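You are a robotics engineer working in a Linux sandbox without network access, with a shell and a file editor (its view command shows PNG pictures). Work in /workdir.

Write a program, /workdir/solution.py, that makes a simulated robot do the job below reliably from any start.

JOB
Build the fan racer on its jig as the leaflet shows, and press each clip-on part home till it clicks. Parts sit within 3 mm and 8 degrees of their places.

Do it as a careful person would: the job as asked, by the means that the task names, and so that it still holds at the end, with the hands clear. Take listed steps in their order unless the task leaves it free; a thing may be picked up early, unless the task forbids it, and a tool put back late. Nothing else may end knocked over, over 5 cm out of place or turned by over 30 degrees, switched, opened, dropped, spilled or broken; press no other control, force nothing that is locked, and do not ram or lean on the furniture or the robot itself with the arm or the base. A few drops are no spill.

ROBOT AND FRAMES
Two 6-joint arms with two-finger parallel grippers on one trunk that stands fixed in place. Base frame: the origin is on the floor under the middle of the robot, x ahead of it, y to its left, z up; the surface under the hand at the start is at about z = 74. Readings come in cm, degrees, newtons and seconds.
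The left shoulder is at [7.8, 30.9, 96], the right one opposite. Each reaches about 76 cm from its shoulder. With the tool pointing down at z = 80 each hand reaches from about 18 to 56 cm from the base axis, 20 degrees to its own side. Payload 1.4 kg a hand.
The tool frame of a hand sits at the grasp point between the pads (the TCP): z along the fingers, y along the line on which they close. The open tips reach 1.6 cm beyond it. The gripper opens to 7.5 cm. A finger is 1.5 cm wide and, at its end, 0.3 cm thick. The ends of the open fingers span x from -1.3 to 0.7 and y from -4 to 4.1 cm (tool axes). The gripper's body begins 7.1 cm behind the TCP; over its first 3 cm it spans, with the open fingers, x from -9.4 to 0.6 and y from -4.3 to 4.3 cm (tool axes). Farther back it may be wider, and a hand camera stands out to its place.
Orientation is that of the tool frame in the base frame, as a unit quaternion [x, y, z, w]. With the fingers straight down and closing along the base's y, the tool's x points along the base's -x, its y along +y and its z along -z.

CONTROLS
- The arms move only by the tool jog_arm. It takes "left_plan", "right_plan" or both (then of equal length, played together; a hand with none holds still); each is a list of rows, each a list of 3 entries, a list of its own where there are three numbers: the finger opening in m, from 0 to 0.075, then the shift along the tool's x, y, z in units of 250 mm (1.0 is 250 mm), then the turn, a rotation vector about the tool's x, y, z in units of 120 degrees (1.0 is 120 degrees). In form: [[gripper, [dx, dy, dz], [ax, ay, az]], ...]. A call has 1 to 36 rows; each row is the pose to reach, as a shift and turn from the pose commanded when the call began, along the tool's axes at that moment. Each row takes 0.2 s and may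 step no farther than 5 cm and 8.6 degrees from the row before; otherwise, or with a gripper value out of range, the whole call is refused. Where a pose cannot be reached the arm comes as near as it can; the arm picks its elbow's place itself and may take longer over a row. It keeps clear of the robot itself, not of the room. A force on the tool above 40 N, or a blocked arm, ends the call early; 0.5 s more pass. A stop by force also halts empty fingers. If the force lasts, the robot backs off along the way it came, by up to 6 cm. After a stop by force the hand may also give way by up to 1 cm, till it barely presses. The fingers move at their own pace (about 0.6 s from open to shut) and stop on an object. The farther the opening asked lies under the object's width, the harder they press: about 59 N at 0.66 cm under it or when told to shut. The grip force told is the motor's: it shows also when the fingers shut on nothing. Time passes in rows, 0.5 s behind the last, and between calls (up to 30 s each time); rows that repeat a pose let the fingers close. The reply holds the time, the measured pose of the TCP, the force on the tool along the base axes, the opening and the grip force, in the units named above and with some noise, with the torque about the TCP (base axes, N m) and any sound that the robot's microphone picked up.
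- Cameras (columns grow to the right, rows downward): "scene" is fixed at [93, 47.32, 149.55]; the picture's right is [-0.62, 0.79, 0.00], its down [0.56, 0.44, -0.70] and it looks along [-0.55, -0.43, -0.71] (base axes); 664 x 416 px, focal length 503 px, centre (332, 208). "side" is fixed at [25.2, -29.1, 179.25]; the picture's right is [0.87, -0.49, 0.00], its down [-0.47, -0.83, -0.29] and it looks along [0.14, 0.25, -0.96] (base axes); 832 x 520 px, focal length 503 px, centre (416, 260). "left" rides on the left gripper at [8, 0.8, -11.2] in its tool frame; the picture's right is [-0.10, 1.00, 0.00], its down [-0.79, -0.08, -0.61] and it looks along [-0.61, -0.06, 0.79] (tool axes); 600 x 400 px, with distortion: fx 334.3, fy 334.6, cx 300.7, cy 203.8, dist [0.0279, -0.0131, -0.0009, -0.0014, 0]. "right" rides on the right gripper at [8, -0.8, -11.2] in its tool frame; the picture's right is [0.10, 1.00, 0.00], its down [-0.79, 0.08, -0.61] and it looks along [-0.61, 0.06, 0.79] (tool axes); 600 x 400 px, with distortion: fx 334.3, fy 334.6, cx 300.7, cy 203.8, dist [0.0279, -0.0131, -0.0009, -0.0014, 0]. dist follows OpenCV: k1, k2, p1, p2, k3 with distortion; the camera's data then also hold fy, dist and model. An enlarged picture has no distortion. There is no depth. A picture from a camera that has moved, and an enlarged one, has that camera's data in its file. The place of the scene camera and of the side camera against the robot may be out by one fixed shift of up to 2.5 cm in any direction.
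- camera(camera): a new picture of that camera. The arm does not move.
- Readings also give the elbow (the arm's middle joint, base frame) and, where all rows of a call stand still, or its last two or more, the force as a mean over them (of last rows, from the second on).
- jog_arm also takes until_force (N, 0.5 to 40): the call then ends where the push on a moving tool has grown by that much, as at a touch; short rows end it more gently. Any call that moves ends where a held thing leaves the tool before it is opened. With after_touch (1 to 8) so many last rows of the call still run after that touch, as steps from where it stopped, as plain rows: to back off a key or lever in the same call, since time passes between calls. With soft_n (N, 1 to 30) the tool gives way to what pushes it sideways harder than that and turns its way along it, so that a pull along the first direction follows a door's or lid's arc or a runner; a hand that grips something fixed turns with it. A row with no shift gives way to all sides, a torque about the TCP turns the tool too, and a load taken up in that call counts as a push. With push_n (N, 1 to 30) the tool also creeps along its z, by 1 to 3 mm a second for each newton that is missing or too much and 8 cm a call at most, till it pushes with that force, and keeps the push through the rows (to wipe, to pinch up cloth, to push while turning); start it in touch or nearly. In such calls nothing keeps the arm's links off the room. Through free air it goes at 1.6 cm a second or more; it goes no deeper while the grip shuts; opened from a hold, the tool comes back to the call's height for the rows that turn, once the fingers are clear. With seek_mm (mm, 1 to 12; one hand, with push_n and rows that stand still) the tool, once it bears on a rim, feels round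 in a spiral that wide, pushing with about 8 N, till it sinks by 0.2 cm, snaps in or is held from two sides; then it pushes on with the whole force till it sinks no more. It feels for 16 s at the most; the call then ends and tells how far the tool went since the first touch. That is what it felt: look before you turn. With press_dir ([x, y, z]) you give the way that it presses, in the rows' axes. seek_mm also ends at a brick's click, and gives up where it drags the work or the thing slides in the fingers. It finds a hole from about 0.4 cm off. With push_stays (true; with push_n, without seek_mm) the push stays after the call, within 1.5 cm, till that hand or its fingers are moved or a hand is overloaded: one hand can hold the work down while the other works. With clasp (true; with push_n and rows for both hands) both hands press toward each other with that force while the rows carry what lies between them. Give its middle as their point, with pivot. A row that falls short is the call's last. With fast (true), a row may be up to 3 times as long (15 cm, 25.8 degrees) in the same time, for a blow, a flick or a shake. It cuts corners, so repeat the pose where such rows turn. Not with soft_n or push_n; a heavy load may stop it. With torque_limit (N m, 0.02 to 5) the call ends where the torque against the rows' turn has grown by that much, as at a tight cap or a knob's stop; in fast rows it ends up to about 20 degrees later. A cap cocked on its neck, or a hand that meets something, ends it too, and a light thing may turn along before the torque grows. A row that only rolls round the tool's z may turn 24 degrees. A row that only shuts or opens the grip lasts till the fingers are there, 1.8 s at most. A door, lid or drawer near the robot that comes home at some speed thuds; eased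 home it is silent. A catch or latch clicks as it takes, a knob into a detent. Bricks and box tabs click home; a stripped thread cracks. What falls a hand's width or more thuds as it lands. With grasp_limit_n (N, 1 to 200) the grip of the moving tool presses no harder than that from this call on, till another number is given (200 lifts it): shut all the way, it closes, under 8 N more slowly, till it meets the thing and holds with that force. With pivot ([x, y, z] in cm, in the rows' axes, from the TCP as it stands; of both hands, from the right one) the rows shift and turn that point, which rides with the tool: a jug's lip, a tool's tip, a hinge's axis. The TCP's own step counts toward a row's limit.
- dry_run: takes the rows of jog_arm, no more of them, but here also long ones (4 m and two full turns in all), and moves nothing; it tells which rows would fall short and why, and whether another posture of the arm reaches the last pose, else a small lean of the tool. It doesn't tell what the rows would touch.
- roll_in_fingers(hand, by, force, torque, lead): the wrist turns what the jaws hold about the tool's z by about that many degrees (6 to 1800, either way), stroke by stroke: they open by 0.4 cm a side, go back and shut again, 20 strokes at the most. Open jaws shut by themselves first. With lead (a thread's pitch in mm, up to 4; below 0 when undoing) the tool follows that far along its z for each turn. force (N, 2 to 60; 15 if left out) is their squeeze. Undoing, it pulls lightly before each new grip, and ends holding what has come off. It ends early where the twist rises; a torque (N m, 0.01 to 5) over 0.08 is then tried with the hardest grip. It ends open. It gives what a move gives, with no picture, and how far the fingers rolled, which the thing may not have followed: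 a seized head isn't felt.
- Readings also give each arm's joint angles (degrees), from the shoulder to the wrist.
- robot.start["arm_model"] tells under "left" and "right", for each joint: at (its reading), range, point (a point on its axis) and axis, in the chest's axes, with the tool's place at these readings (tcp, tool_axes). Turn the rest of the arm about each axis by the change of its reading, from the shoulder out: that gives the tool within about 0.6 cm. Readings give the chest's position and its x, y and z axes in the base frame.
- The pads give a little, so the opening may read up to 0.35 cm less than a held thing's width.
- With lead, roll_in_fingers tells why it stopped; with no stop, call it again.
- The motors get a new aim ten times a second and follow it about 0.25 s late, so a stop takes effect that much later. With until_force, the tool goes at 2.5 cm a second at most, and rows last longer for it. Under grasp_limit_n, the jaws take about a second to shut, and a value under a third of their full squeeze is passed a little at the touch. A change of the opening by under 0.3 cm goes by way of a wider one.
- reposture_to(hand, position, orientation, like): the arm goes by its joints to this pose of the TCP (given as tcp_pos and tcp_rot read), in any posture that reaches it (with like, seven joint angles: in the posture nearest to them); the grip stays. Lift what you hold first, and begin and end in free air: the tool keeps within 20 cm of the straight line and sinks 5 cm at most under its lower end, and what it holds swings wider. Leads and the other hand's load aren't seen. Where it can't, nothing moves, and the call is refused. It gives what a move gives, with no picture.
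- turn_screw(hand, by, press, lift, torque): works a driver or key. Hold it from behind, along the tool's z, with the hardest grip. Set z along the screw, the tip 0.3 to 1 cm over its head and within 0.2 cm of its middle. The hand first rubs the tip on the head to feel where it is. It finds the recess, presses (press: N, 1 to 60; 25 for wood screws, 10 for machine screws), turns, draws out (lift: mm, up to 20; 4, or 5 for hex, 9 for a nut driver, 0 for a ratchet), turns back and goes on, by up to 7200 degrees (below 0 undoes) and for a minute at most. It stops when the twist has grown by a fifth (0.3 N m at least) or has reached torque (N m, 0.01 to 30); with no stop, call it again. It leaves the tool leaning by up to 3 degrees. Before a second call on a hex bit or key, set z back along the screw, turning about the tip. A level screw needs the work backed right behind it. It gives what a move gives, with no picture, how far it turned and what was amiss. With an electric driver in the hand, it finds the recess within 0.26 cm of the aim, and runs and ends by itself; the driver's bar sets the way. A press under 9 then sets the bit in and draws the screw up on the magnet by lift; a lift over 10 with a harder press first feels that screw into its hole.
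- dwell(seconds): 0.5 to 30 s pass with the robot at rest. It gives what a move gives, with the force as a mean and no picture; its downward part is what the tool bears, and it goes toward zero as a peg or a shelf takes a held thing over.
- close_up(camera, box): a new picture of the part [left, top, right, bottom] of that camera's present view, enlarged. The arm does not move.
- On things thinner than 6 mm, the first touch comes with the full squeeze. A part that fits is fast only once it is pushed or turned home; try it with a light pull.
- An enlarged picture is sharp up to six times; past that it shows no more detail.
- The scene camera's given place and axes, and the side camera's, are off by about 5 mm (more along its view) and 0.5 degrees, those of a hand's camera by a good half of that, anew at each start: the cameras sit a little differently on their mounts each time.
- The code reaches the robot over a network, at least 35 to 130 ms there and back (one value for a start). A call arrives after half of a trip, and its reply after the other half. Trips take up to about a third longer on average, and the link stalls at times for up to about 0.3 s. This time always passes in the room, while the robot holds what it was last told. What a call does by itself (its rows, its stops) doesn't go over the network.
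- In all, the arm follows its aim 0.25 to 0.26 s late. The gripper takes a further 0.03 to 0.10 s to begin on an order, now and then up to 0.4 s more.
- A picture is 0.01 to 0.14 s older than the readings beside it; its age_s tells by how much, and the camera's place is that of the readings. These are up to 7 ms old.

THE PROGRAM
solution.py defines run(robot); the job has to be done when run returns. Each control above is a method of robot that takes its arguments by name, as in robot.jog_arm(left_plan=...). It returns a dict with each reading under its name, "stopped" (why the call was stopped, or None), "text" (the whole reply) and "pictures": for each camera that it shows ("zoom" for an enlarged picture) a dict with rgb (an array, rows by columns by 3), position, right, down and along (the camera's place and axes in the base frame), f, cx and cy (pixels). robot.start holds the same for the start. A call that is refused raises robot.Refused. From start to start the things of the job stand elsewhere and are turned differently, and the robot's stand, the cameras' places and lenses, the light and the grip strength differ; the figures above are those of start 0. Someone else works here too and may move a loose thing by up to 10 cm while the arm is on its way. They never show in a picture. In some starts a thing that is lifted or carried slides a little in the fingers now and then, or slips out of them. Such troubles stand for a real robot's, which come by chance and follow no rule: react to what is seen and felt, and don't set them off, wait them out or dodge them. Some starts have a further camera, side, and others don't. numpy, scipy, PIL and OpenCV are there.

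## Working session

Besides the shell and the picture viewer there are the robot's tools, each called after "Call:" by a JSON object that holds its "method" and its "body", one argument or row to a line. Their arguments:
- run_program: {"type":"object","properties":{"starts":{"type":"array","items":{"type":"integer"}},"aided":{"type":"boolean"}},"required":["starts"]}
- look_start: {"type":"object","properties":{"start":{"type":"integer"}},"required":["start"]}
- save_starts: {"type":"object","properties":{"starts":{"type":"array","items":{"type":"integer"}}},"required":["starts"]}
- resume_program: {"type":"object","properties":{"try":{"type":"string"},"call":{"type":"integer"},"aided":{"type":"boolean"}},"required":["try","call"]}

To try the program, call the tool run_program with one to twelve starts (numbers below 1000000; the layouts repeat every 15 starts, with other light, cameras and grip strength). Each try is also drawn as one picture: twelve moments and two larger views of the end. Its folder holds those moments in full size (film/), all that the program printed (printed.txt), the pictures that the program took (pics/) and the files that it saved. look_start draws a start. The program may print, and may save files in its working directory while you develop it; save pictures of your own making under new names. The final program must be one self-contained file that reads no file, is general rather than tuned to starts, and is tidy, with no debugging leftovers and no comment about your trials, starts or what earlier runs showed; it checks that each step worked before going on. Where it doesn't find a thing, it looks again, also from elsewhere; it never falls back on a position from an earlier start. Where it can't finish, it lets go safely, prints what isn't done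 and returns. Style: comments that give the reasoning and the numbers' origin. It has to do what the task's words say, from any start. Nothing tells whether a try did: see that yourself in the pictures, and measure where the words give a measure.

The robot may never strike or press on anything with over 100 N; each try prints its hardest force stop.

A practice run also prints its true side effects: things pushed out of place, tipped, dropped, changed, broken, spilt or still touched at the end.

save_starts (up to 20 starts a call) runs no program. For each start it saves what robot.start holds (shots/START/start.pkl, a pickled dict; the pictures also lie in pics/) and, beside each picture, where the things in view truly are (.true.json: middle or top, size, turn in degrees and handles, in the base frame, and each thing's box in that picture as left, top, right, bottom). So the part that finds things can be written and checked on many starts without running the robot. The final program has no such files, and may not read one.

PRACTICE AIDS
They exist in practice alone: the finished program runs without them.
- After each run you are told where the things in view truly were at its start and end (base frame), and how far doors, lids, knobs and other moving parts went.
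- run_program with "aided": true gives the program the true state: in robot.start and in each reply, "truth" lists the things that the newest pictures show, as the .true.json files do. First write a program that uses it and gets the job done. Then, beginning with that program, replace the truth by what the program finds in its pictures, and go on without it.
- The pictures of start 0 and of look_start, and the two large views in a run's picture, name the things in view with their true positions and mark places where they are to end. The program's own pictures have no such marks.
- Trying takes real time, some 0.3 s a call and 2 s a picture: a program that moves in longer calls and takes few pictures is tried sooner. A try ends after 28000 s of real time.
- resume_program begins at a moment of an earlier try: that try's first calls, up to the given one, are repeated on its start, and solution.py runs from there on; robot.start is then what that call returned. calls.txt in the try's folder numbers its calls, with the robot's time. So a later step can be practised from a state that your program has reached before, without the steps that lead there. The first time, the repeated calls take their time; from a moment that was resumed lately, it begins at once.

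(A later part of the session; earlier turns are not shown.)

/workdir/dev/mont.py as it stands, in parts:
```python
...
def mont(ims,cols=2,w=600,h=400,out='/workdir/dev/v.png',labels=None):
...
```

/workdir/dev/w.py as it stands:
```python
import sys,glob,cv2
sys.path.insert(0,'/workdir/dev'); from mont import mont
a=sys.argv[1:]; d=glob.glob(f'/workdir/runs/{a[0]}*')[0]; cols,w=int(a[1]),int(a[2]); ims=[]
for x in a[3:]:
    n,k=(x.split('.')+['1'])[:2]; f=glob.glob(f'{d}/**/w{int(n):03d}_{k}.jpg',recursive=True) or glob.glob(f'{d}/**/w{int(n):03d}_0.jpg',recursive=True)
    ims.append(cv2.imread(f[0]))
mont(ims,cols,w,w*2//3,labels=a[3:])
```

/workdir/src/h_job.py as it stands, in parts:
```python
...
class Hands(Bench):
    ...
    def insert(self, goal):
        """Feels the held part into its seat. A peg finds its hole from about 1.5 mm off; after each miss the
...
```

```bash
cd /workdir; cat runs/021_start2/log.txt
```

```text
cal right 0.57 [-0.46 -0.58  0.06] [-0.14 -0.36  0.16 -0.64 -1.19  1.01]
cal left 0.53 [ 0.21 -0.63  0.23] [ 0.9   0.67 -0.45  0.85 -1.78 -1.4 ]
survey 100: 17 views  missing []
STEP 0 wheels t=94 cpu=11
 inspect wheels 2 views sup 0.43 margin 1.00 at [-7.5 39.9  1.3] tilt 10 23
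 take left cost 6.0 w 3.72 room 0.5 weak 2.6 tilt 10 [0.58 0.09 1] [0.56 0.19 1] off 0.12 width 3.67 sup 0.55 in hand -0.4,-0.2,-1.4° 0.02,0.11,0.27 26
 h0.58  in [0. 0.] h0.44 h0.46 (-0.06,0.06) F0:-0.05,-0.05,-0.05 HOME 29
 end 0.50 accept 0.24 0.9 0.9,0.9,0.3° -0.04,-0.23,0.01 30
STEP 1 wheels t=144 cpu=16
 inspect wheels 2 views sup 0.38 margin 1.00 at [ 7.7 38.1  1.4] tilt 10 32
 take left cost 6.4 w 3.72 room 0.5 weak 2.8 tilt 8 [0.58 0.46 1] [0.56 0.51 0] off 0.06 width 3.64 sup 0.58 in hand 0.2,-0.0,0.1° 0.04,-0.01,0.21 35
 h0.46  in [0. 0.] h0.46 h0.46 (-0.06,0.12) h0.45 (-0.05,0.15) h0.45 (0.01,0.13) h0.45 (-0.03,0.13) F0:0.05,0.23,0.22 F3:-0.03,0.13,-0.10 HOME 41
 end 0.39 accept 0.16 1.5 1.4,0.1,-0.3° -0.02,-0.05,-0.15 42
STEP 2 keeper t=210 cpu=20
 inspect keeper 2 views sup 0.70 margin 0.06 at [-6.7 30.   0.7] tilt 1 44
 take left cost 6.3 w 2.79 room 0.5 weak 2.3 tilt 1 [0.76 0.01 1] [0.76 0.02 1] off 0.02 width 2.7 sup 0.69 in hand 0.6,0.7,0.3° 0.04,0.10,0.12 47
 h0.80  in [0. 0.] h0.61 h0.55 (-0.20,-0.09) h0.56 (-0.03,-0.10) h0.60 (0.01,-0.02) F0:0.14,0.33,0.89 F3:0.10,0.33,0.88 F6:0.05,0.27,0.84 miss 52
  in [0. 0.] h0.59 h0.53 (-0.11,-0.17) h0.55 (-0.11,-0.13) h0.61 (0.03,0.03) <snap jog_arm t=274.9> F0:0.03,0.06,0.00 HOME 56
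 end 0.55 accept 0.02 0.2 0.1,0.0,-0.1° 0.00,-0.02,0.01 57
STEP 3 keeper t=277 cpu=27
 inspect keeper 2 views sup 0.72 margin 0.07 at [-1.7 32.2  0.7] tilt 0 59
 take left cost 5.3 w 2.79 room 0.3 weak 1.7 tilt 18 [0.71 0.02 1] [0.68 0.02 1] off 0.08 width 2.02 TROUBLE the fingers didn't shut on the keeper as they should 61
 inspect keeper 2 views sup 0.76 margin 0.07 at [-1.9 32.   1.4] tilt 90 63
 take left cost 18.2 w 2.80 room 0.5 weak 1.0 tilt 0 [0.82 0.04 0] [0.78 0.06 0] off 0.09 width 2.74 sup 0.65 in hand 0.1,0.7,-0.1° 0.18,0.11,0.06 66
 h0.55 set down at [-6. 26.  1.] tilt 90 sup 0.25 0.0,0.0,0.4° -0.09,-0.06,0.00 68
 inspect keeper 2 views sup 0.72 margin 0.08 at [-6.6 26.7  1.4] tilt 90 70
 take left cost 13.2 w 2.80 room 0.5 weak 4.0 tilt 42 [0.76 0.02 1] [0.76 0.02 1] off 0.11 width 2.7 sup 0.64 in hand -0.4,0.5,-1.1° 0.09,-0.01,0.02 73
 h0.63 set down at [-5. -3.  0.] tilt 0 sup 0.61 -0.0,0.0,-0.1° 0.02,-0.07,-0.01 75
 take right cost 4.9 w 2.79 room 0.5 weak 1.8 tilt 12 [0.77 0.06 1] [0.81 0.06 1] off 0.02 width 2.7 sup 0.68 in hand -1.4,-0.2,-0.4° 0.01,-0.07,0.07 78
 h0.81  in [0. 0.] h0.56 h0.48 (0.04,-0.06) <snap jog_arm t=383.5> F0:-0.01,-0.08,0.16 HOME 81
 end 0.74 accept 0.01 0.5 0.4,0.2,0.3° 0.00,0.00,-0.00 82
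STEP 4 battery t=386 cpu=39
 inspect battery 2 views sup 0.62 margin 0.34 at [-13.8 -19.3   0.8] tilt 1 84
 take right cost 5.4 w 2.64 room 0.5 weak 1.7 tilt 29 [0.56 0.08 0] [0.57 0.10 1] off 0.10 width 2.48 sup 0.49 in hand 0.2,0.5,0.3° -0.06,-0.01,0.01 87
   (astray) [ 34.49  66.08  38.4   58.58  25.48 -53.09] [ 34.7   68.7   34.2   60.42  25.93 -53.27]
 h0.52  in [0. 0.] h0.40 h0.47 (-0.14,0.14) h0.40 (0.06,0.01) F0:0.12,-0.08,0.05 HOME 91
 end 0.50 accept 0.16 1.6 -0.0,-1.6,0.0° 0.15,-0.04,-0.04 92
STEP 5 jumper t=438 cpu=46
 inspect jumper 2 views sup 0.71 margin 0.21 at [12.3 -4.3  1. ] tilt 1 94
 take right cost 5.4 w 2.60 room 0.5 weak 1.9 tilt 29 [0.82 0.03 1] [0.83 0.03 1] off 0.10 width 2.52 sup 0.69 in hand 1.1,-2.0,0.6° -0.03,-0.01,-0.04 97
 h0.70  in [0. 0.] h0.69 h0.55 (0.13,-0.07) h0.64 (0.02,-0.08) F0:0.02,0.07,0.55 <snap jog_arm t=480.0> F3:0.22,-0.05,-0.04 HOME 101
 end 0.62 accept 0.06 0.3 -0.2,0.2,0.1° -0.06,-0.01,0.00 102
STEP 6 strap t=484 cpu=51
 inspect strap 2 views sup 0.51 margin 1.00 at [-2.4  5.4  1.1] tilt 0 104
 take left cost 4.6 w 4.82 room 0.5 weak 1.7 tilt 24 [0.62 0.01 0] [0.57 0.03 0] off 0.07 width 4.79 sup 0.56 in hand -1.0,0.7,1.1° 0.12,0.04,0.04 107
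 h0.52  in [0. 0.] h0.64 h0.61 (0.11,-0.05) h0.58 (-0.01,0.10) h0.59 (-0.01,-0.06) F0:0.02,0.02,0.21 F3:0.04,0.03,0.22 F6:0.09,0.08,0.21 <snap jog_arm t=532.9> F10:0.12,0.12,0.18 HOME 112
 <pop jog_arm t=534.9> end 0.48 accept 0.13 0.3 0.0,0.3,-0.2° -0.04,0.00,0.12 113
STEP 7 bumper t=536 cpu=57
 inspect bumper 2 views sup 0.52 margin 0.38 at [-18.   15.9  -0.2] tilt 1 115
 take left cost 5.6 w 5.78 room 0.5 weak 2.5 tilt 7 [0.71 0.05 0] [0.72 0.05 0] off 0.13 width 5.72 sup 0.67 in hand -0.6,-1.4,-0.1° 0.20,0.02,-0.08 118
 h0.54  in [0. 0.] h0.56 h0.52 (0.06,0.07) h0.53 (0.04,-0.06) <snap jog_arm t=581.9> F0:-0.03,-0.14,-0.02 HOME 122
 end 0.52 accept 0.13 1.2 0.1,-1.2,-0.0° -0.03,-0.08,0.11 123
STEP 8 lamp t=584 cpu=66
 inspect lamp 2 views sup 0.57 margin 0.33 at [-14.4   8.9   0.9] tilt 2 125
 take left cost 7.4 w 1.50 room 0.3 weak 3.4 tilt 2 [0.62 0.05 2] [0.65 0.04 2] off 0.22 width 1.4 sup 0.48 in hand -2.3,1.2,0.3° 0.00,-0.12,0.14 128
 h0.44  in [0. 0.] h0.43 h0.44 (-0.01,0.04) F0:-0.09,-0.10,0.26 <snap jog_arm t=633.7> F3:-0.20,-0.11,0.10 HOME 131
 end 0.29 accept 0.11 1.3 -1.1,-0.8,0.2° -0.06,-0.02,0.09 132
STEP 9 lamp t=637 cpu=75
 inspect lamp 2 views sup 0.38 margin 0.31 at [-1.2 37.8 -0.4] tilt 2 134
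 take left cost 7.4 w 1.50 room 0.3 weak 3.4 tilt 2 [0.45 0.06 2] [0.43 0.06 2] off 0.13 width 1.33 sup 0.47 in hand 0.1,0.3,0.5° -0.00,-0.19,-0.10 137
 h0.40  in [0. 0.] h0.45 SLID 0.37 3.8,0.2,0.0° -0.01,-0.15,-0.21 139
 h0.34 (0.02,-0.01) <snap jog_arm t=678.9> F0:-0.12,0.00,0.28 HOME 140
 end 0.29 accept 0.26 2.0 -2.0,0.3,-0.1° -0.08,0.01,0.25 141
STEP 10 pylon t=682 cpu=80
 inspect pylon 2 views sup 0.50 margin 0.09 at [13.4  3.6  2. ] tilt 0 143
 take left cost 10.4 w 4.52 room 0.5 weak 1.4 tilt 30 [0.60 0.04 0] [0.61 0.04 0] off 0.04 width 4.46 sup 0.44 in hand -0.1,0.1,0.9° -0.01,0.02,-0.00 146
 h0.38 set down at [-5. -6.  0.] tilt 0 sup 0.14 0.1,0.1,-3.0° -0.26,0.32,-0.00 148
 inspect pylon 2 views sup 0.59 margin 0.09 at [-5.5 -5.5  2. ] tilt 0 150
 take right cost 4.1 w 4.52 room 0.5 weak 1.7 tilt 12 [0.59 0.04 0] [0.60 0.04 0] off 0.11 width 4.46 sup 0.49 in hand 0.1,-0.0,-0.0° 0.01,-0.04,0.07 153
 h0.50  in [0. 0.] h0.47 h0.45 (-0.03,0.00) F0:0.06,-0.03,0.04 <snap jog_arm t=763.1> F3:0.02,-0.07,0.01 HOME 156
 end 0.56 accept 0.05 0.3 0.1,0.2,-0.2° 0.00,-0.02,0.04 157
STEP 11 motor t=767 cpu=96
 inspect motor 2 views sup 0.47 margin 0.16 at [ 10.  -30.8   1.4] tilt 1 159
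 take right cost 4.6 w 3.77 room 0.5 weak 2.1 tilt 12 [0.58 0.02 1] [0.54 0.02 1] off 0.04 width 4.25 TROUBLE the fingers didn't shut on the motor as they should 161
 inspect motor 2 views sup 0.37 margin 0.09 at [ 10.  -31.    1.4] tilt 0 163
 take right cost 4.6 w 3.77 room 0.5 weak 2.1 tilt 12 [0.59 0.02 0] [0.51 0.02 0] off 0.04 width 4.25 TROUBLE the fingers didn't shut on the motor as they should 165
 inspect motor 2 views sup 0.42 margin 0.13 at [ 10.  -31.3   1.4] tilt 2 167
 take right cost 4.6 w 3.77 room 0.5 weak 2.1 tilt 12 [0.54 0.05 2] [0.52 0.05 2] off 0.12 width 4.25 TROUBLE the fingers didn't shut on the motor as they should 169
 inspect motor 2 views sup 0.45 margin 0.23 at [ 10.1 -31.5   1.4] tilt 1 171
 take right cost 4.6 w 3.77 room 0.5 weak 2.1 tilt 12 [0.57 0.02 1] [0.50 0.03 1] off 0.05 width 4.25 TROUBLE the fingers didn't shut on the motor as they should 173
 inspect motor 2 views sup 0.40 margin 0.10 at [ 10.  -31.7   1.4] tilt 3 175
 take right cost 4.6 w 3.77 room 0.5 weak 2.1 tilt 12 [0.50 0.21 7] [0.47 0.11 4] off 0.02 width 4.25 TROUBLE the fingers didn't shut on the motor as they should 177
 inspect motor 2 views sup 0.45 margin 0.14 at [ 10.1 -32.    1.4] tilt 0 179
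 take right cost 4.6 w 3.77 room 0.5 weak 2.1 tilt 12 [0.55 0.02 0] [0.49 0.02 0] off 0.11 width 4.25 TROUBLE the fingers didn't shut on the motor as they should 181
 inspect motor 2 views sup 0.39 margin 0.27 at [ 10.  -32.2   1.4] tilt 3 183
 take right cost 4.6 w 3.77 room 0.5 weak 2.1 tilt 12 [0.50 0.10 4] [0.49 0.08 4] off 0.07 width 4.25 TROUBLE the fingers didn't shut on the motor as they should 185
 inspect motor 2 views sup 0.38 margin 0.10 at [ 10.  -32.5   1.4] tilt 3 187
 take right cost 4.6 w 3.77 room 0.5 weak 2.1 tilt 12 [0.51 0.09 4] [0.50 0.08 4] off 0.08 width 4.25 TROUBLE the fingers didn't shut on the motor as they should 189
 inspect motor 2 views sup 0.44 margin 0.16 at [ 10.  -32.8   1.4] tilt 2 191
 take right cost 4.6 w 3.77 room 0.5 weak 2.1 tilt 12 [0.52 0.04 2] [0.50 0.03 2] off 0.05 width 4.25 TROUBLE the fingers didn't shut on the motor as they should 193
 inspect motor 3 views sup 0.43 margin 0.20 at [ 10.1 -33.    1.4] tilt 0 196
 take right cost 4.6 w 3.77 room 0.5 weak 2.1 tilt 12 [0.52 0.02 1] [0.53 0.02 0] off 0.12 width 4.25 TROUBLE the fingers didn't shut on the motor as they should 198
END cpu 115.737712949
```

```bash
cd /workdir && cat runs/021_start8/log.txt
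```

```text
cal right 0.55 [-1.66 -0.84  0.17] [ 0.45 -0.75  0.43  0.96 -1.35 -2.  ]
cal left 0.6 [-1.76 -0.42 -0.04] [-0.2  -1.31  1.33 -0.52 -1.62 -3.68]
survey 100: 16 views  missing []
STEP 0 wheels t=75 cpu=11
 inspect wheels 2 views sup 0.31 margin 1.00 at [12.4 10.5  1.9] tilt 1 22
 take left cost 6.2 w 3.72 room 0.5 weak 2.6 tilt 20 [0.48 0.06 1] [0.43 0.09 1] off 0.06 width 3.67 sup 0.43 in hand -0.4,0.1,-0.3° 0.02,0.16,-0.12 25
 h0.63  in [0. 0.] h0.52 h0.52 (0.03,0.09) h0.49 (-0.02,-0.02) F0:0.00,0.04,-0.01 HOME 29
 end 0.26 accept 0.37 1.1 -1.0,-0.0,0.6° 0.02,-0.11,-0.36 30
 inspect wheels 2 views sup 0.37 margin 1.00 at [4.3 9.  2. ] tilt 1 32
 accept 0.24 1.1 1.1,0.0,0.0° -0.03,-0.24,-0.04 32
STEP 1 wheels t=135 cpu=18
 inspect wheels 2 views sup 0.43 margin 1.00 at [-14.6  32.5   1.4] tilt 12 34
 take left cost 9.0 w 3.72 room 0.5 weak 3.0 tilt 30   (way short by 2.2)
 [0.49 0.38 2] [0.39 0.28 1] off 0.07 width 3.64 sup 0.36 in hand -0.0,-0.0,0.5° 0.00,-0.18,0.16 37
 h0.45  in [0. 0.] h0.43 h0.44 (-0.18,-0.00) h0.41 (-0.00,0.05) F0:0.11,0.08,0.22 F3:0.02,0.06,0.00 HOME 41
 end 0.52 accept 0.07 0.5 0.4,1.1,-0.3° -0.00,-0.07,0.01 42
STEP 2 keeper t=178 cpu=21
 inspect keeper 2 views sup 0.78 margin 0.07 at [-12.8  14.5   0.7] tilt 1 44
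 take left cost 6.6 w 2.79 room 0.5 weak 2.4 tilt 6 [0.77 0.02 1] [0.78 0.02 0] off 0.08 width 2.69 sup 0.76 in hand 1.4,-0.3,0.4° -0.01,-0.06,0.03 47
 h0.76  in [0. 0.] h0.57 h0.62 (0.02,0.03) F0:-0.14,-0.26,0.83 F3:-0.12,-0.26,0.90 F6:-0.10,-0.25,0.93 miss 50
  in [0. 0.] h0.56 h0.58 (-0.07,0.01) <snap jog_arm t=226.5> F0:-0.04,-0.03,0.12 HOME 52
 <pop jog_arm t=227.5> end 0.61 accept 0.04 0.3 -0.3,0.2,0.2° -0.04,0.01,-0.01 53
STEP 3 keeper t=229 cpu=27
 inspect keeper 2 views sup 0.52 margin 0.06 at [-6.3 38.7  0.2] tilt 20 55
 take left cost 5.0 w 2.79 room 0.3 weak 1.7 tilt 13 [0.76 0.19 1] [0.71 0.22 1] off 0.05 width 2.72 sup 0.60 in hand -0.0,0.2,-0.1° 0.01,0.07,0.09 58
 h0.65  in [0. 0.] h0.52 h0.52 (-0.02,-0.11) h0.50 (0.11,0.12) h0.52 (0.01,0.03) <snap jog_arm t=270.6> F0:0.03,-0.12,0.14 HOME 63
 end 0.76 accept 0.03 0.7 -0.6,0.2,-0.3° 0.01,-0.02,-0.01 64
STEP 4 battery t=273 cpu=30
 inspect battery 2 views sup 0.61 margin 0.44 at [-3.   9.1  0.8] tilt 0 66
 take left cost 5.3 w 2.64 room 0.5 weak 2.4 tilt 12 [0.68 0.04 0] [0.64 0.04 0] off 0.06 width 2.49 sup 0.57 in hand -0.1,0.4,-0.0° -0.20,0.00,0.00 69
 h0.44  in [0. 0.] h0.42 h0.42 (-0.02,0.03) F0:-0.05,-0.05,0.02 HOME 72
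 end 0.55 accept 0.10 1.5 -0.9,-0.4,-1.1° 0.03,-0.07,-0.07 73
STEP 5 jumper t=309 cpu=36
 inspect jumper 2 views sup 0.68 margin 0.20 at [-4.1 -6.6  1. ] tilt 0 75
 take right cost 4.8 w 2.60 room 0.3 weak 1.5 tilt 18 [0.77 0.02 0] [0.79 0.02 0] off 0.10 width 2.55 sup 0.52 in hand 0.2,-0.0,0.2° -0.06,0.00,-0.12 78
 h0.43  in [0. 0.] h0.51 h0.51 (-0.06,0.06) <snap jog_arm t=348.4> F0:0.02,0.05,0.06 HOME 81
 <pop jog_arm t=350.9> end 0.51 accept 0.05 0.6 0.3,-0.5,-0.1° 0.02,0.04,-0.00 82
STEP 6 strap t=351 cpu=41
 inspect strap 2 views sup 0.44 margin 0.15 at [-10.4 -22.1   1.1] tilt 0 84
 take right cost 5.1 w 4.82 room 0.5 weak 1.6 tilt 24 [0.63 0.04 0] [0.62 0.04 1] off 0.04 width 4.82 sup 0.46 in hand 0.2,0.7,-0.2° 0.12,-0.01,0.02 87
 h0.57  in [0. 0.] h0.28 h0.53 (-0.00,0.06) <snap jog_arm t=386.1> F0:-0.03,-0.04,0.05 HOME 90
 <pop jog_arm t=389.0> end 0.24 accept 0.17 1.4 -0.5,1.1,0.7° 0.05,-0.08,-0.13 91
STEP 7 bumper t=389 cpu=46
 inspect bumper 2 views sup 0.52 margin 0.20 at [ 1.8 38.2  0.4] tilt 35 93
 take left cost 4.7 w 5.78 room 0.5 weak 1.9 tilt 5 [0.68 0.14 0] [0.51 0.11 0] off 0.08 width 5.74 sup 0.39 in hand 0.1,1.1,-0.5° -0.02,0.00,0.04 96
 h0.44  in [0. 0.] h0.38 h0.36 (-0.14,-0.14) h0.37 (-0.03,0.04) <snap jog_arm t=441.3> F0:-0.03,-0.06,0.10 HOME 100
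 end 0.47 accept 0.15 0.9 -0.6,-0.6,0.4° -0.09,-0.08,0.10 101
STEP 8 lamp t=444 cpu=54
 inspect lamp 2 views sup 0.61 margin 1.00 at [-5.4 26.7  0.9] tilt 1 103
 take left cost 7.0 w 1.50 room 0.5 weak 3.4 tilt 1 [0.62 0.03 1] [0.52 0.03 1] off 0.11 width 1.37 sup 0.30 in hand -0.1,-1.2,-0.2° -0.02,0.17,0.07 106
 h0.43  in [0. 0.] h0.42 h0.44 (-0.06,0.05) <snap jog_arm t=478.4> F0:0.11,0.07,0.14 HOME 109
 end 0.41 accept 0.14 2.0 2.0,0.4,-0.0° 0.07,-0.01,0.12 110
STEP 9 lamp t=481 cpu=60
 inspect lamp 2 views sup 0.49 margin 0.19 at [13.  17.3  0.8] tilt 2 112
 take left cost 8.4 w 1.50 room 0.5 weak 3.8 tilt 26 [0.58 0.07 2] [0.55 0.08 2] off 0.10 width 1.37 sup 0.29 in hand 0.6,-0.2,-0.2° 0.01,0.04,-0.10 115
 h0.27  in [0. 0.] h0.25 h0.20 (0.07,0.01) <snap jog_arm t=514.7> F0:-0.05,0.01,0.14 HOME 118
 end 0.57 accept 0.07 0.3 -0.3,-0.1,-0.0° -0.05,-0.02,0.04 119
STEP 10 pylon t=517 cpu=64
 inspect pylon 2 views sup 0.61 margin 0.13 at [-12.1 -35.9   2. ] tilt 0 121
 take right cost 5.3 w 4.20 room 0.5 weak 1.5 tilt 24 [0.56 0.05 0] [0.55 0.07 0] off 0.08 width 4.12 sup 0.50 in hand -0.7,-0.3,-0.1° -0.01,-0.01,0.02 124
 h0.49  in [0. 0.] h0.46 h0.51 (-0.01,0.03) <snap jog_arm t=561.0> F0:-0.04,-0.07,0.04 HOME 127
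 <pop jog_arm t=563.6> end 0.49 accept 0.07 1.7 -0.7,0.2,-1.5° 0.02,-0.05,0.05 128
STEP 11 motor t=564 cpu=71
 inspect motor 2 views sup 0.49 margin 0.18 at [ 10.  -30.8   1.4] tilt 1 130
 take right cost 4.6 w 3.77 room 0.5 weak 2.1 tilt 12 [0.57 0.03 1] [0.53 0.03 1] off 0.09 width 4.26 TROUBLE the fingers didn't shut on the motor as they should 132
 inspect motor 2 views sup 0.46 margin 0.34 at [ 10.1 -31.1   1.4] tilt 0 134
 take right cost 4.6 w 3.77 room 0.5 weak 2.1 tilt 12 [0.57 0.01 1] [0.52 0.00 1] off 0.01 width 4.26 TROUBLE the fingers didn't shut on the motor as they should 136
 inspect motor 2 views sup 0.46 margin 0.21 at [ 10.1 -31.4   1.4] tilt 0 138
 take right cost 4.6 w 3.77 room 0.5 weak 2.1 tilt 12 [0.55 0.01 1] [0.52 0.01 1] off 0.05 width 4.26 TROUBLE the fingers didn't shut on the motor as they should 140
 inspect motor 2 views sup 0.44 margin 0.31 at [ 10.1 -31.6   1.4] tilt 0 142
 take right cost 4.6 w 3.77 room 0.5 weak 2.1 tilt 12 [0.54 0.02 1] [0.48 0.02 1] off 0.03 width 4.26 TROUBLE the fingers didn't shut on the motor as they should 144
 inspect motor 2 views sup 0.45 margin 0.18 at [ 10.1 -31.9   1.4] tilt 0 146
 take right cost 4.6 w 3.77 room 0.5 weak 2.1 tilt 12 [0.58 0.02 1] [0.50 0.02 1] off 0.07 width 4.26 TROUBLE the fingers didn't shut on the motor as they should 148
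 inspect motor 2 views sup 0.45 margin 0.33 at [ 10.1 -32.2   1.4] tilt 1 150
 take right cost 4.6 w 3.77 room 0.5 weak 2.1 tilt 12 [0.56 0.01 1] [0.50 0.02 1] off 0.10 width 4.26 TROUBLE the fingers didn't shut on the motor as they should 152
 inspect motor 2 views sup 0.45 margin 0.25 at [ 10.1 -32.5   1.4] tilt 0 154
 take right cost 4.6 w 3.77 room 0.5 weak 2.1 tilt 12 [0.56 0.02 1] [0.52 0.02 1] off 0.08 width 4.26 TROUBLE the fingers didn't shut on the motor as they should 156
 inspect motor 2 views sup 0.44 margin 0.22 at [ 10.1 -32.7   1.4] tilt 0 158
 take right cost 4.6 w 3.77 room 0.5 weak 2.1 tilt 12 [0.54 0.01 1] [0.49 0.02 1] off 0.05 width 4.26 TROUBLE the fingers didn't shut on the motor as they should 160
 inspect motor 2 views sup 0.42 margin 0.18 at [ 10.  -33.    1.4] tilt 1 162
 take right cost 4.6 w 3.77 room 0.5 weak 2.1 tilt 12 [0.57 0.04 1] [0.49 0.03 1] off 0.07 width 4.26 TROUBLE the fingers didn't shut on the motor as they should 164
 inspect motor 2 views sup 0.44 margin 0.31 at [ 10.1 -33.2   1.4] tilt 1 166
 take right cost 4.6 w 3.77 room 0.5 weak 2.1 tilt 12 [0.56 0.01 1] [0.53 0.02 1] off 0.03 width 4.26 TROUBLE the fingers didn't shut on the motor as they should 168
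END cpu 93.96634943
```

```bash
cd /workdir && ls runs/021_start8 | grep -v '^w' ; ls runs/021_start8/pics | wc -l; grep -n -E "^ *[0-9]+" runs/021_start8/calls.txt | awk 'NR>=1 && NR<=3' | cut -c1-300; grep -E "22[5-9]\.[0-9]" runs/021_start8/calls.txt | cut -c1-400
```

```text
calls.txt
film
film.png
log.txt
pics
printed.txt
solution.py
640
1:1 1.4 s reposture_to
2:2 3.4 s jog_arm
3:3 3.4 s close_up
178 225.0 s jog_arm
179 225.1 s close_up
180 225.2 s close_up
181 226.5 s jog_arm
182 227.5 s jog_arm
183 229.1 s jog_arm
184 229.2 s close_up
185 229.3 s close_up
```

```bash
cd /workdir && python3 dev/w.py 021_start8 3 600 52.0 52.1 53.1 81.1 82.0 82.1 127.0 127.1 128.1
```

```text
(no output)
```

View /workdir/dev/v.png

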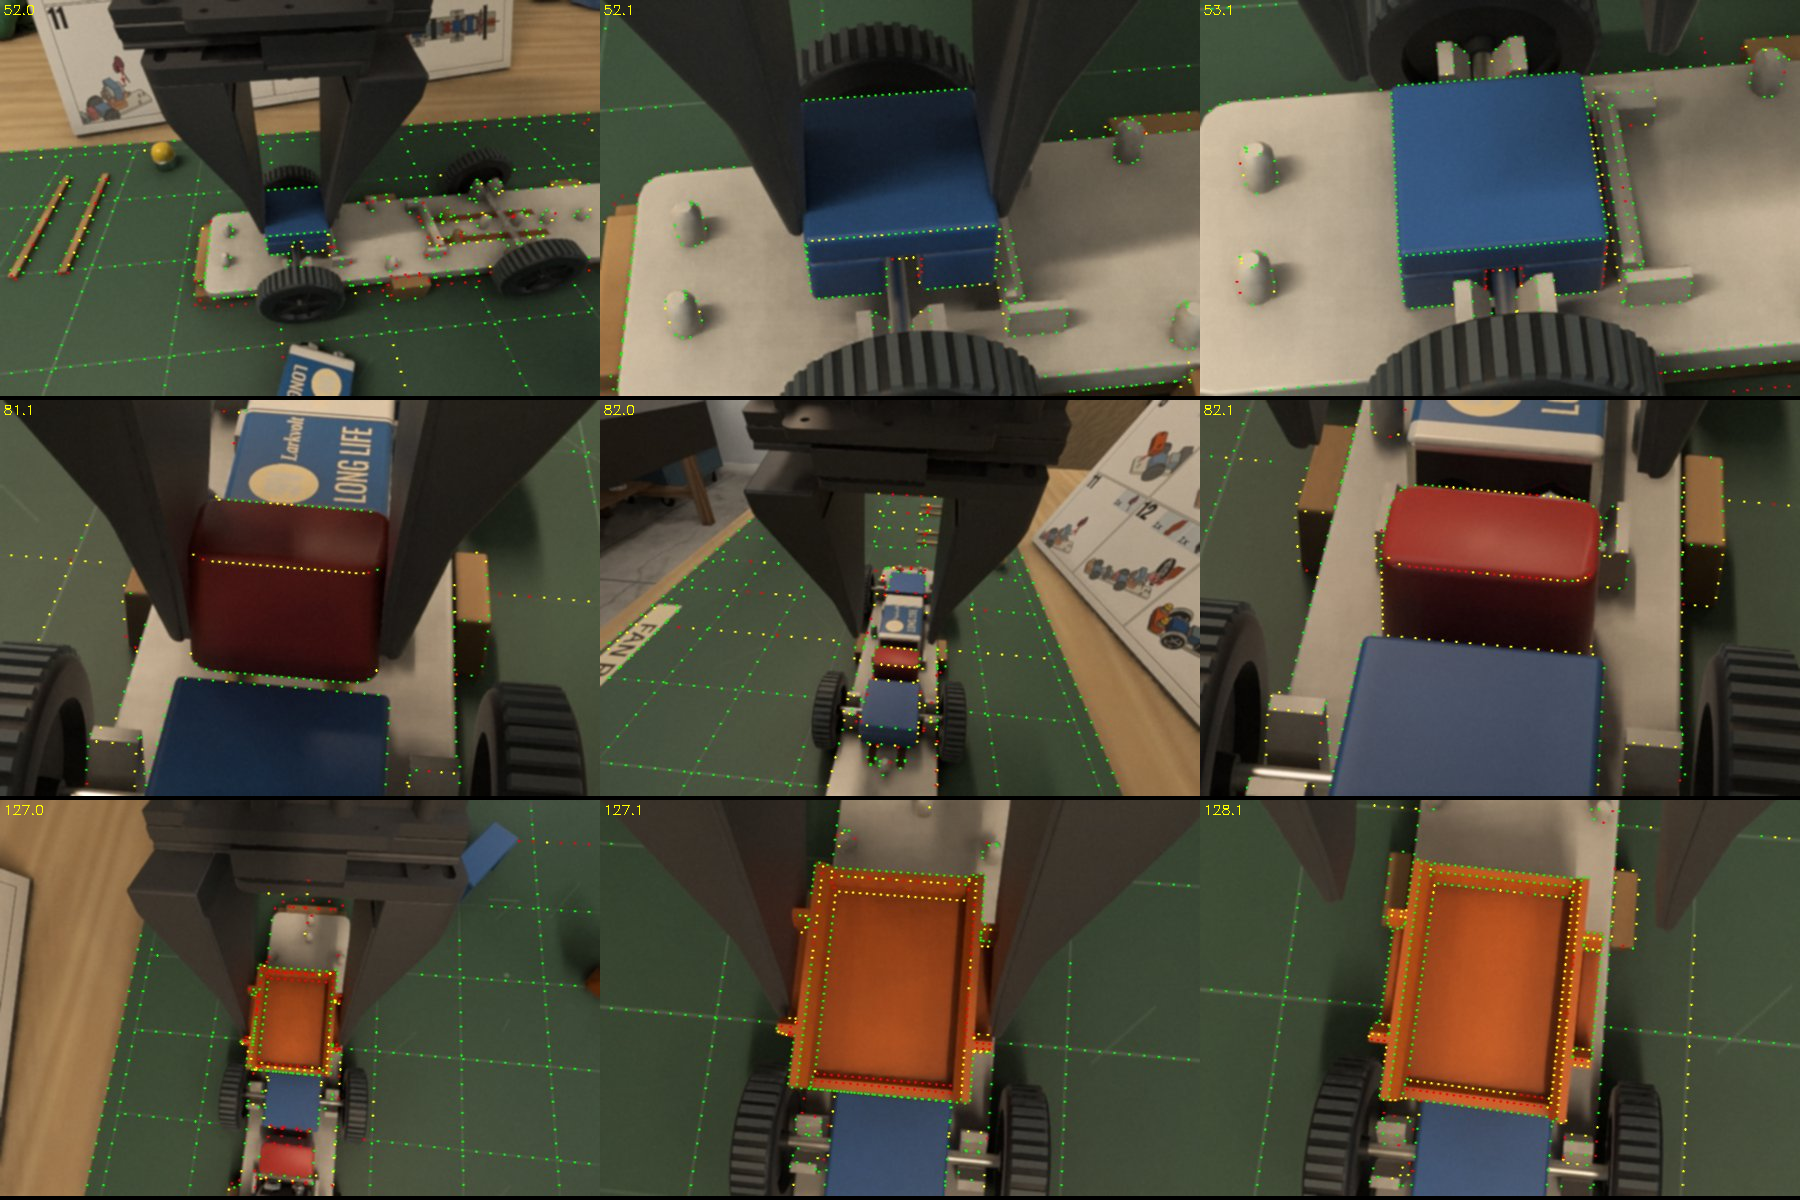

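```bash
cd /workdir; for r in "021_start8 34[6-9]\.|35[0-1]\." "021_start8 38[4-9]\." "021_start8 5(59|6[0-4])\." "021_start2 5(29|3[0-7])\."; do set -- $r; echo $1; grep -E " ($2)[0-9] s" runs/$1/calls.txt | tr '\n' ';'; echo; done; ls runs/021_start8/pics | sed -n 1,4p; grep -rh "pop" runs/01[3-8]*/printed.txt | cut -c1-260 | head -20
```

```text
021_start8
297 346.8 s jog_arm;298 346.9 s close_up;299 347.0 s close_up;300 348.4 s jog_arm;301 349.3 s jog_arm;302 350.9 s jog_arm;303 351.0 s close_up;304 351.1 s close_up;
021_start8
333 384.3 s jog_arm;334 384.4 s close_up;335 384.5 s close_up;336 386.1 s jog_arm;337 387.4 s jog_arm;338 389.0 s jog_arm;339 389.1 s close_up;340 389.2 s close_up;
021_start8
490 559.2 s jog_arm;491 559.2 s close_up;492 559.4 s close_up;493 561.0 s jog_arm;494 561.9 s jog_arm;495 563.6 s jog_arm;496 563.7 s close_up;497 563.8 s close_up;
021_start2
461 530.0 s jog_arm;462 531.0 s jog_arm;463 532.0 s jog_arm;464 532.9 s jog_arm;465 533.9 s jog_arm;466 534.9 s jog_arm;467 536.5 s jog_arm;468 536.5 s close_up;469 536.7 s close_up;
000_left.json
000_left.png
000_right.json
000_right.png
   [heard: snap, pop t=265]
   [heard: pop t=189]
   [heard: pop t=193]
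   [heard: pop t=195]
   [heard: pop t=265]
   [heard: pop t=216]
   [heard: snap, pop t=132]
   [heard: pop t=121]
   [heard: pop t=145]
   [heard: pop t=157]
   [heard: pop t=111]
```

```bash
cd /workdir && ls runs/021_start8/pics | tail -12; python3 dev/w.py 021_start8 2 800 130.1 132.1 133.1 134.1
```

```text
699_zoom.json
699_zoom.png
700_zoom.json
700_zoom.png
702_zoom.json
702_zoom.png
703_zoom.json
703_zoom.png
705_zoom.json
705_zoom.png
706_zoom.json
706_zoom.png
```

View /workdir/dev/v.png

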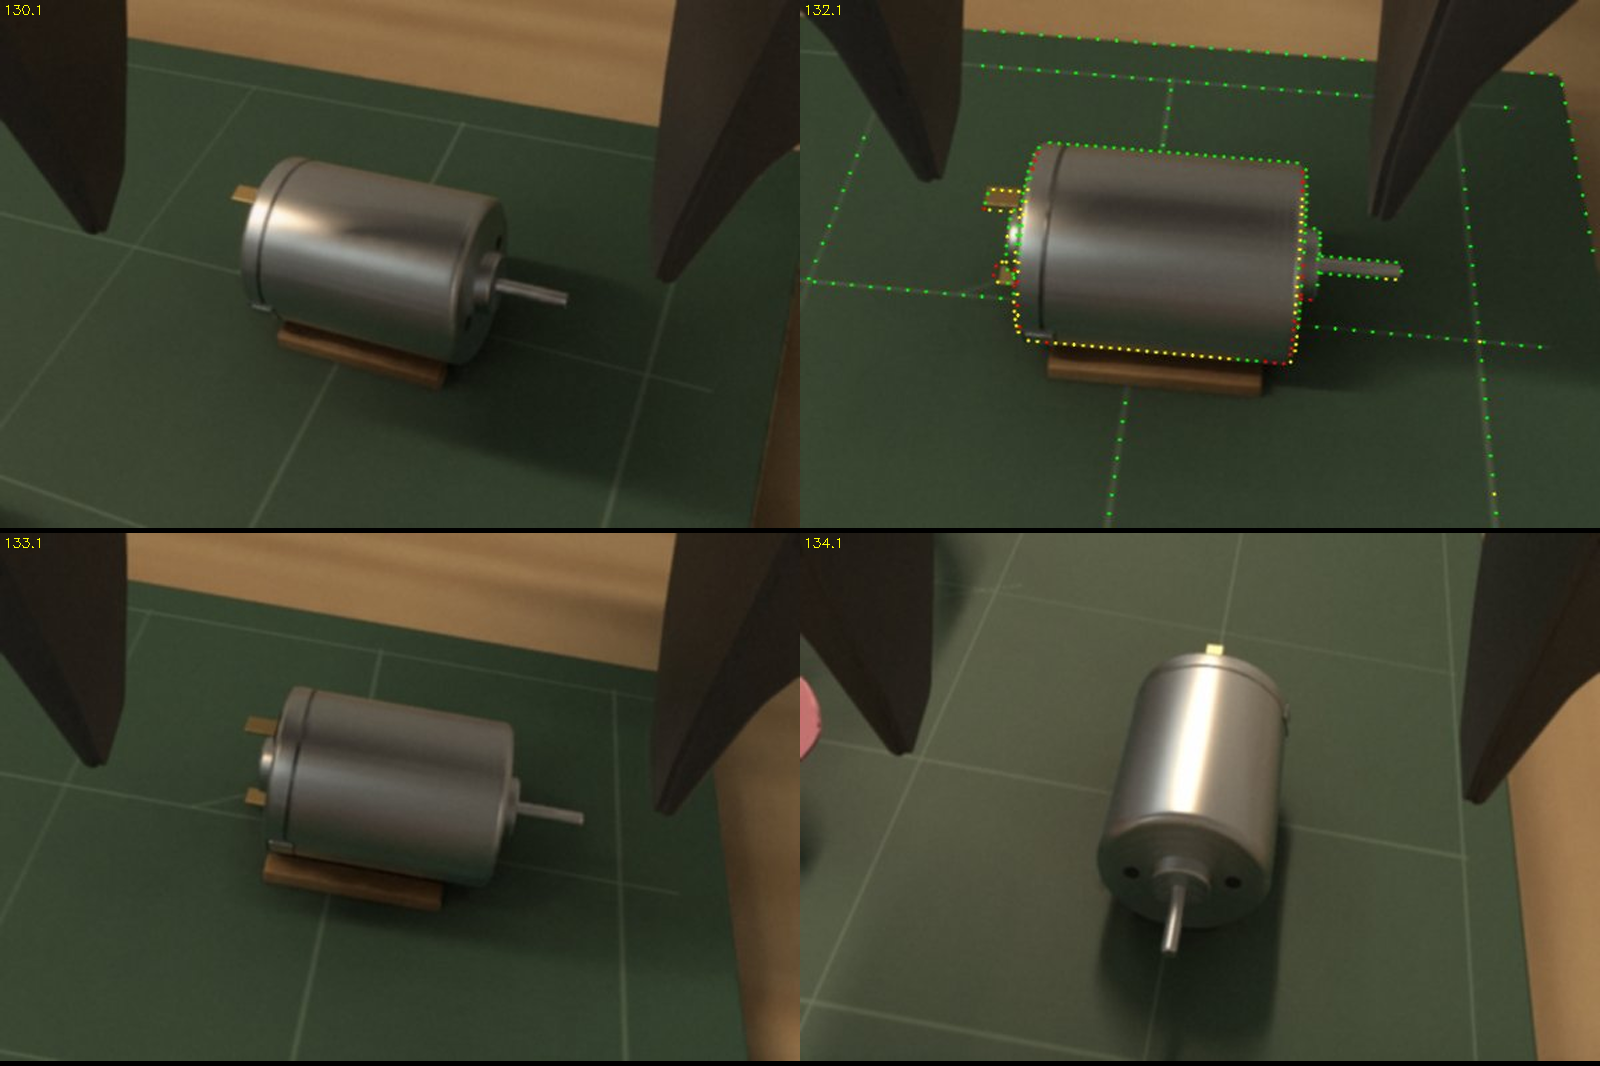

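```bash
cd /workdir && cat > solution.py <<'E'
import numpy as np, cv2
def run(robot):
    def say(tag,r):
        print(tag,r['time'],r['right_tcp_pos'],r['right_width'],r['right_grasp_force'],r['right_wrist_force'],[l for l in r['text'].splitlines() if l.startswith('heard')])
    def pic(n):
        p=robot.close_up(camera='right',box=[200,100,400,233])['pictures']['zoom']['rgb']; cv2.imwrite(f'x{n}.jpg',p[::-1,::-1,::-1])
    r=robot.start; say('start',r); w=r['right_width']/100
    pic(0)
    say('dwell',robot.dwell(seconds=4)); pic(1)
    for k in range(4):
        say('back',robot.jog_arm(right_plan=[[w,[0,0,-0.5/25],[0,0,0]]])); pic(2+k)
    say('back',robot.jog_arm(right_plan=[[w,[0,0,-3/25],[0,0,0]]]))
    say('dwell',robot.dwell(seconds=4))
E
```

```text
(no output)
```

Call:
{"method": "resume_program", "body": {
  "try": "021_start8",
  "call": 301
}}

```text
start 8: the program ran to its end; ended at 363 s after 13 calls; force stops 0; side effects: none; picture: runs/022_start8/film.png
truly, at the start (base frame, cm): racer wheel set middle [30.9, 32.5, 76.6], turned 95.0 degrees; racer wheel set middle [57.9, 10.5, 77.1], turned 110.0 degrees; racer battery middle [42.5, 9.1, 76.0], turned -21.0 degrees; racer motor middle [55.5, -30.8, 76.6], turned -180.0 degrees; axle keeper middle [39.2, 38.7, 75.4], turned -34.0 degrees; axle keeper middle [32.7, 14.5, 75.9], turned -39.0 degrees; bumper middle [47.3, 38.3, 75.5], turned -90.0 degrees; marker lamp middle [58.5, 17.3, 76.1], turned -177.0 degrees; marker lamp middle [40.1, 26.7, 76.1], turned 170.0 degrees; battery strap middle [35.1, -22.1, 76.3], turned -152.0 degrees; power jumper middle [41.4, -6.6, 76.2], turned 37.0 degrees; motor pylon middle [33.3, -36.0, 77.2], turned 36.0 degrees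; motor clamp middle [40.2, -16.7, 76.7], turned 141.0 degrees; pink propeller middle [46.2, -30.0, 76.7], turned -90.0 degrees; fan guard middle [45.0, -22.0, 79.4], turned -90.0 degrees; tail fin middle [32.4, -9.9, 78.9], turned 49.0 degrees
truly, at the end (base frame, cm): racer wheel set middle [49.9, -2.1, 77.2], turned 90.0 degrees; racer wheel set middle [49.8, 9.0, 77.2], turned 90.0 degrees; racer battery middle [49.9, 4.5, 77.4], turned -90.0 degrees; racer motor middle [55.5, -30.8, 76.6], turned -180.0 degrees; axle keeper middle [50.0, -2.1, 77.3], turned -91.0 degrees; axle keeper middle [49.9, 9.0, 77.3], turned -90.0 degrees; bumper middle [47.3, 38.3, 75.5], turned -90.0 degrees; marker lamp middle [58.5, 17.3, 76.1], turned -177.0 degrees; marker lamp middle [40.1, 26.7, 76.1], turned 170.0 degrees; battery strap middle [35.1, -22.1, 76.3], turned -152.0 degrees; power jumper middle [50.0, 0.7, 77.7], turned 90.0 degrees; motor pylon middle [33.3, -36.0, 77.2], turned 36.0 degrees; motor clamp middle [40.2, -16.7, 76.7], turned 141.0 degrees; pink propeller middle [46.2, -30.0, 76.7], turned -90.0 degrees; fan guard middle [45.0, -22.0, 79.4], turned -90.0 degrees; tail fin middle [32.4, -9.9, 78.9], turned 49.0 degrees
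start 349.3 [49.83, 0.36, 78.7] 3.14 0.1 [-0.4, 0.0, 1.2] []
dwell 354.0 [49.82, 0.34, 78.66] 3.14 0.1 [-0.5, -0.1, 0.6] []
back 354.9 [49.87, 0.27, 78.7] 3.14 0.1 [0.5, 0.9, 0.1] []
back 355.8 [49.75, 0.19, 78.58] 3.14 0.0 [2.8, 3.0, 1.3] []
back 356.6 [49.68, 0.07, 78.61] 3.14 0.3 [5.6, 3.7, -0.4] []
back 357.7 [49.66, -0.09, 78.7] 3.14 0.2 [2.7, 1.8, 0.1] []
back 358.5 [49.33, -1.21, 81.4] 3.14 0.0 [4.6, 2.3, -0.4] ['heard: pop, pop']
dwell 363.1 [49.36, -1.24, 81.44] 3.14 0.1 [2.4, 1.9, -0.5] []
```

```bash
cd /workdir && python3 - <<'E'
import sys,cv2,glob
sys.path.insert(0,'dev'); from mont import mont
ims=[cv2.imread(f'runs/022_start8/x{k}.jpg') for k in (0,2,3,4,5)]
f=sorted(glob.glob('runs/022_start8/film/*')); print(f)
ims.append(cv2.imread(f[-1]))
mont(ims,3,600,400,labels=['0','2','3','4','5','end'])
E
```

```text
['runs/022_start8/film/00_0s.png', 'runs/022_start8/film/01_19s.png', 'runs/022_start8/film/02_52s.png', 'runs/022_start8/film/03_75s.png', 'runs/022_start8/film/04_102s.png', 'runs/022_start8/film/05_122s.png', 'runs/022_start8/film/06_155s.png', 'runs/022_start8/film/07_184s.png', 'runs/022_start8/film/08_219s.png', 'runs/022_start8/film/09_258s.png', 'runs/022_start8/film/10_324s.png', 'runs/022_start8/film/11_363s.png']
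```

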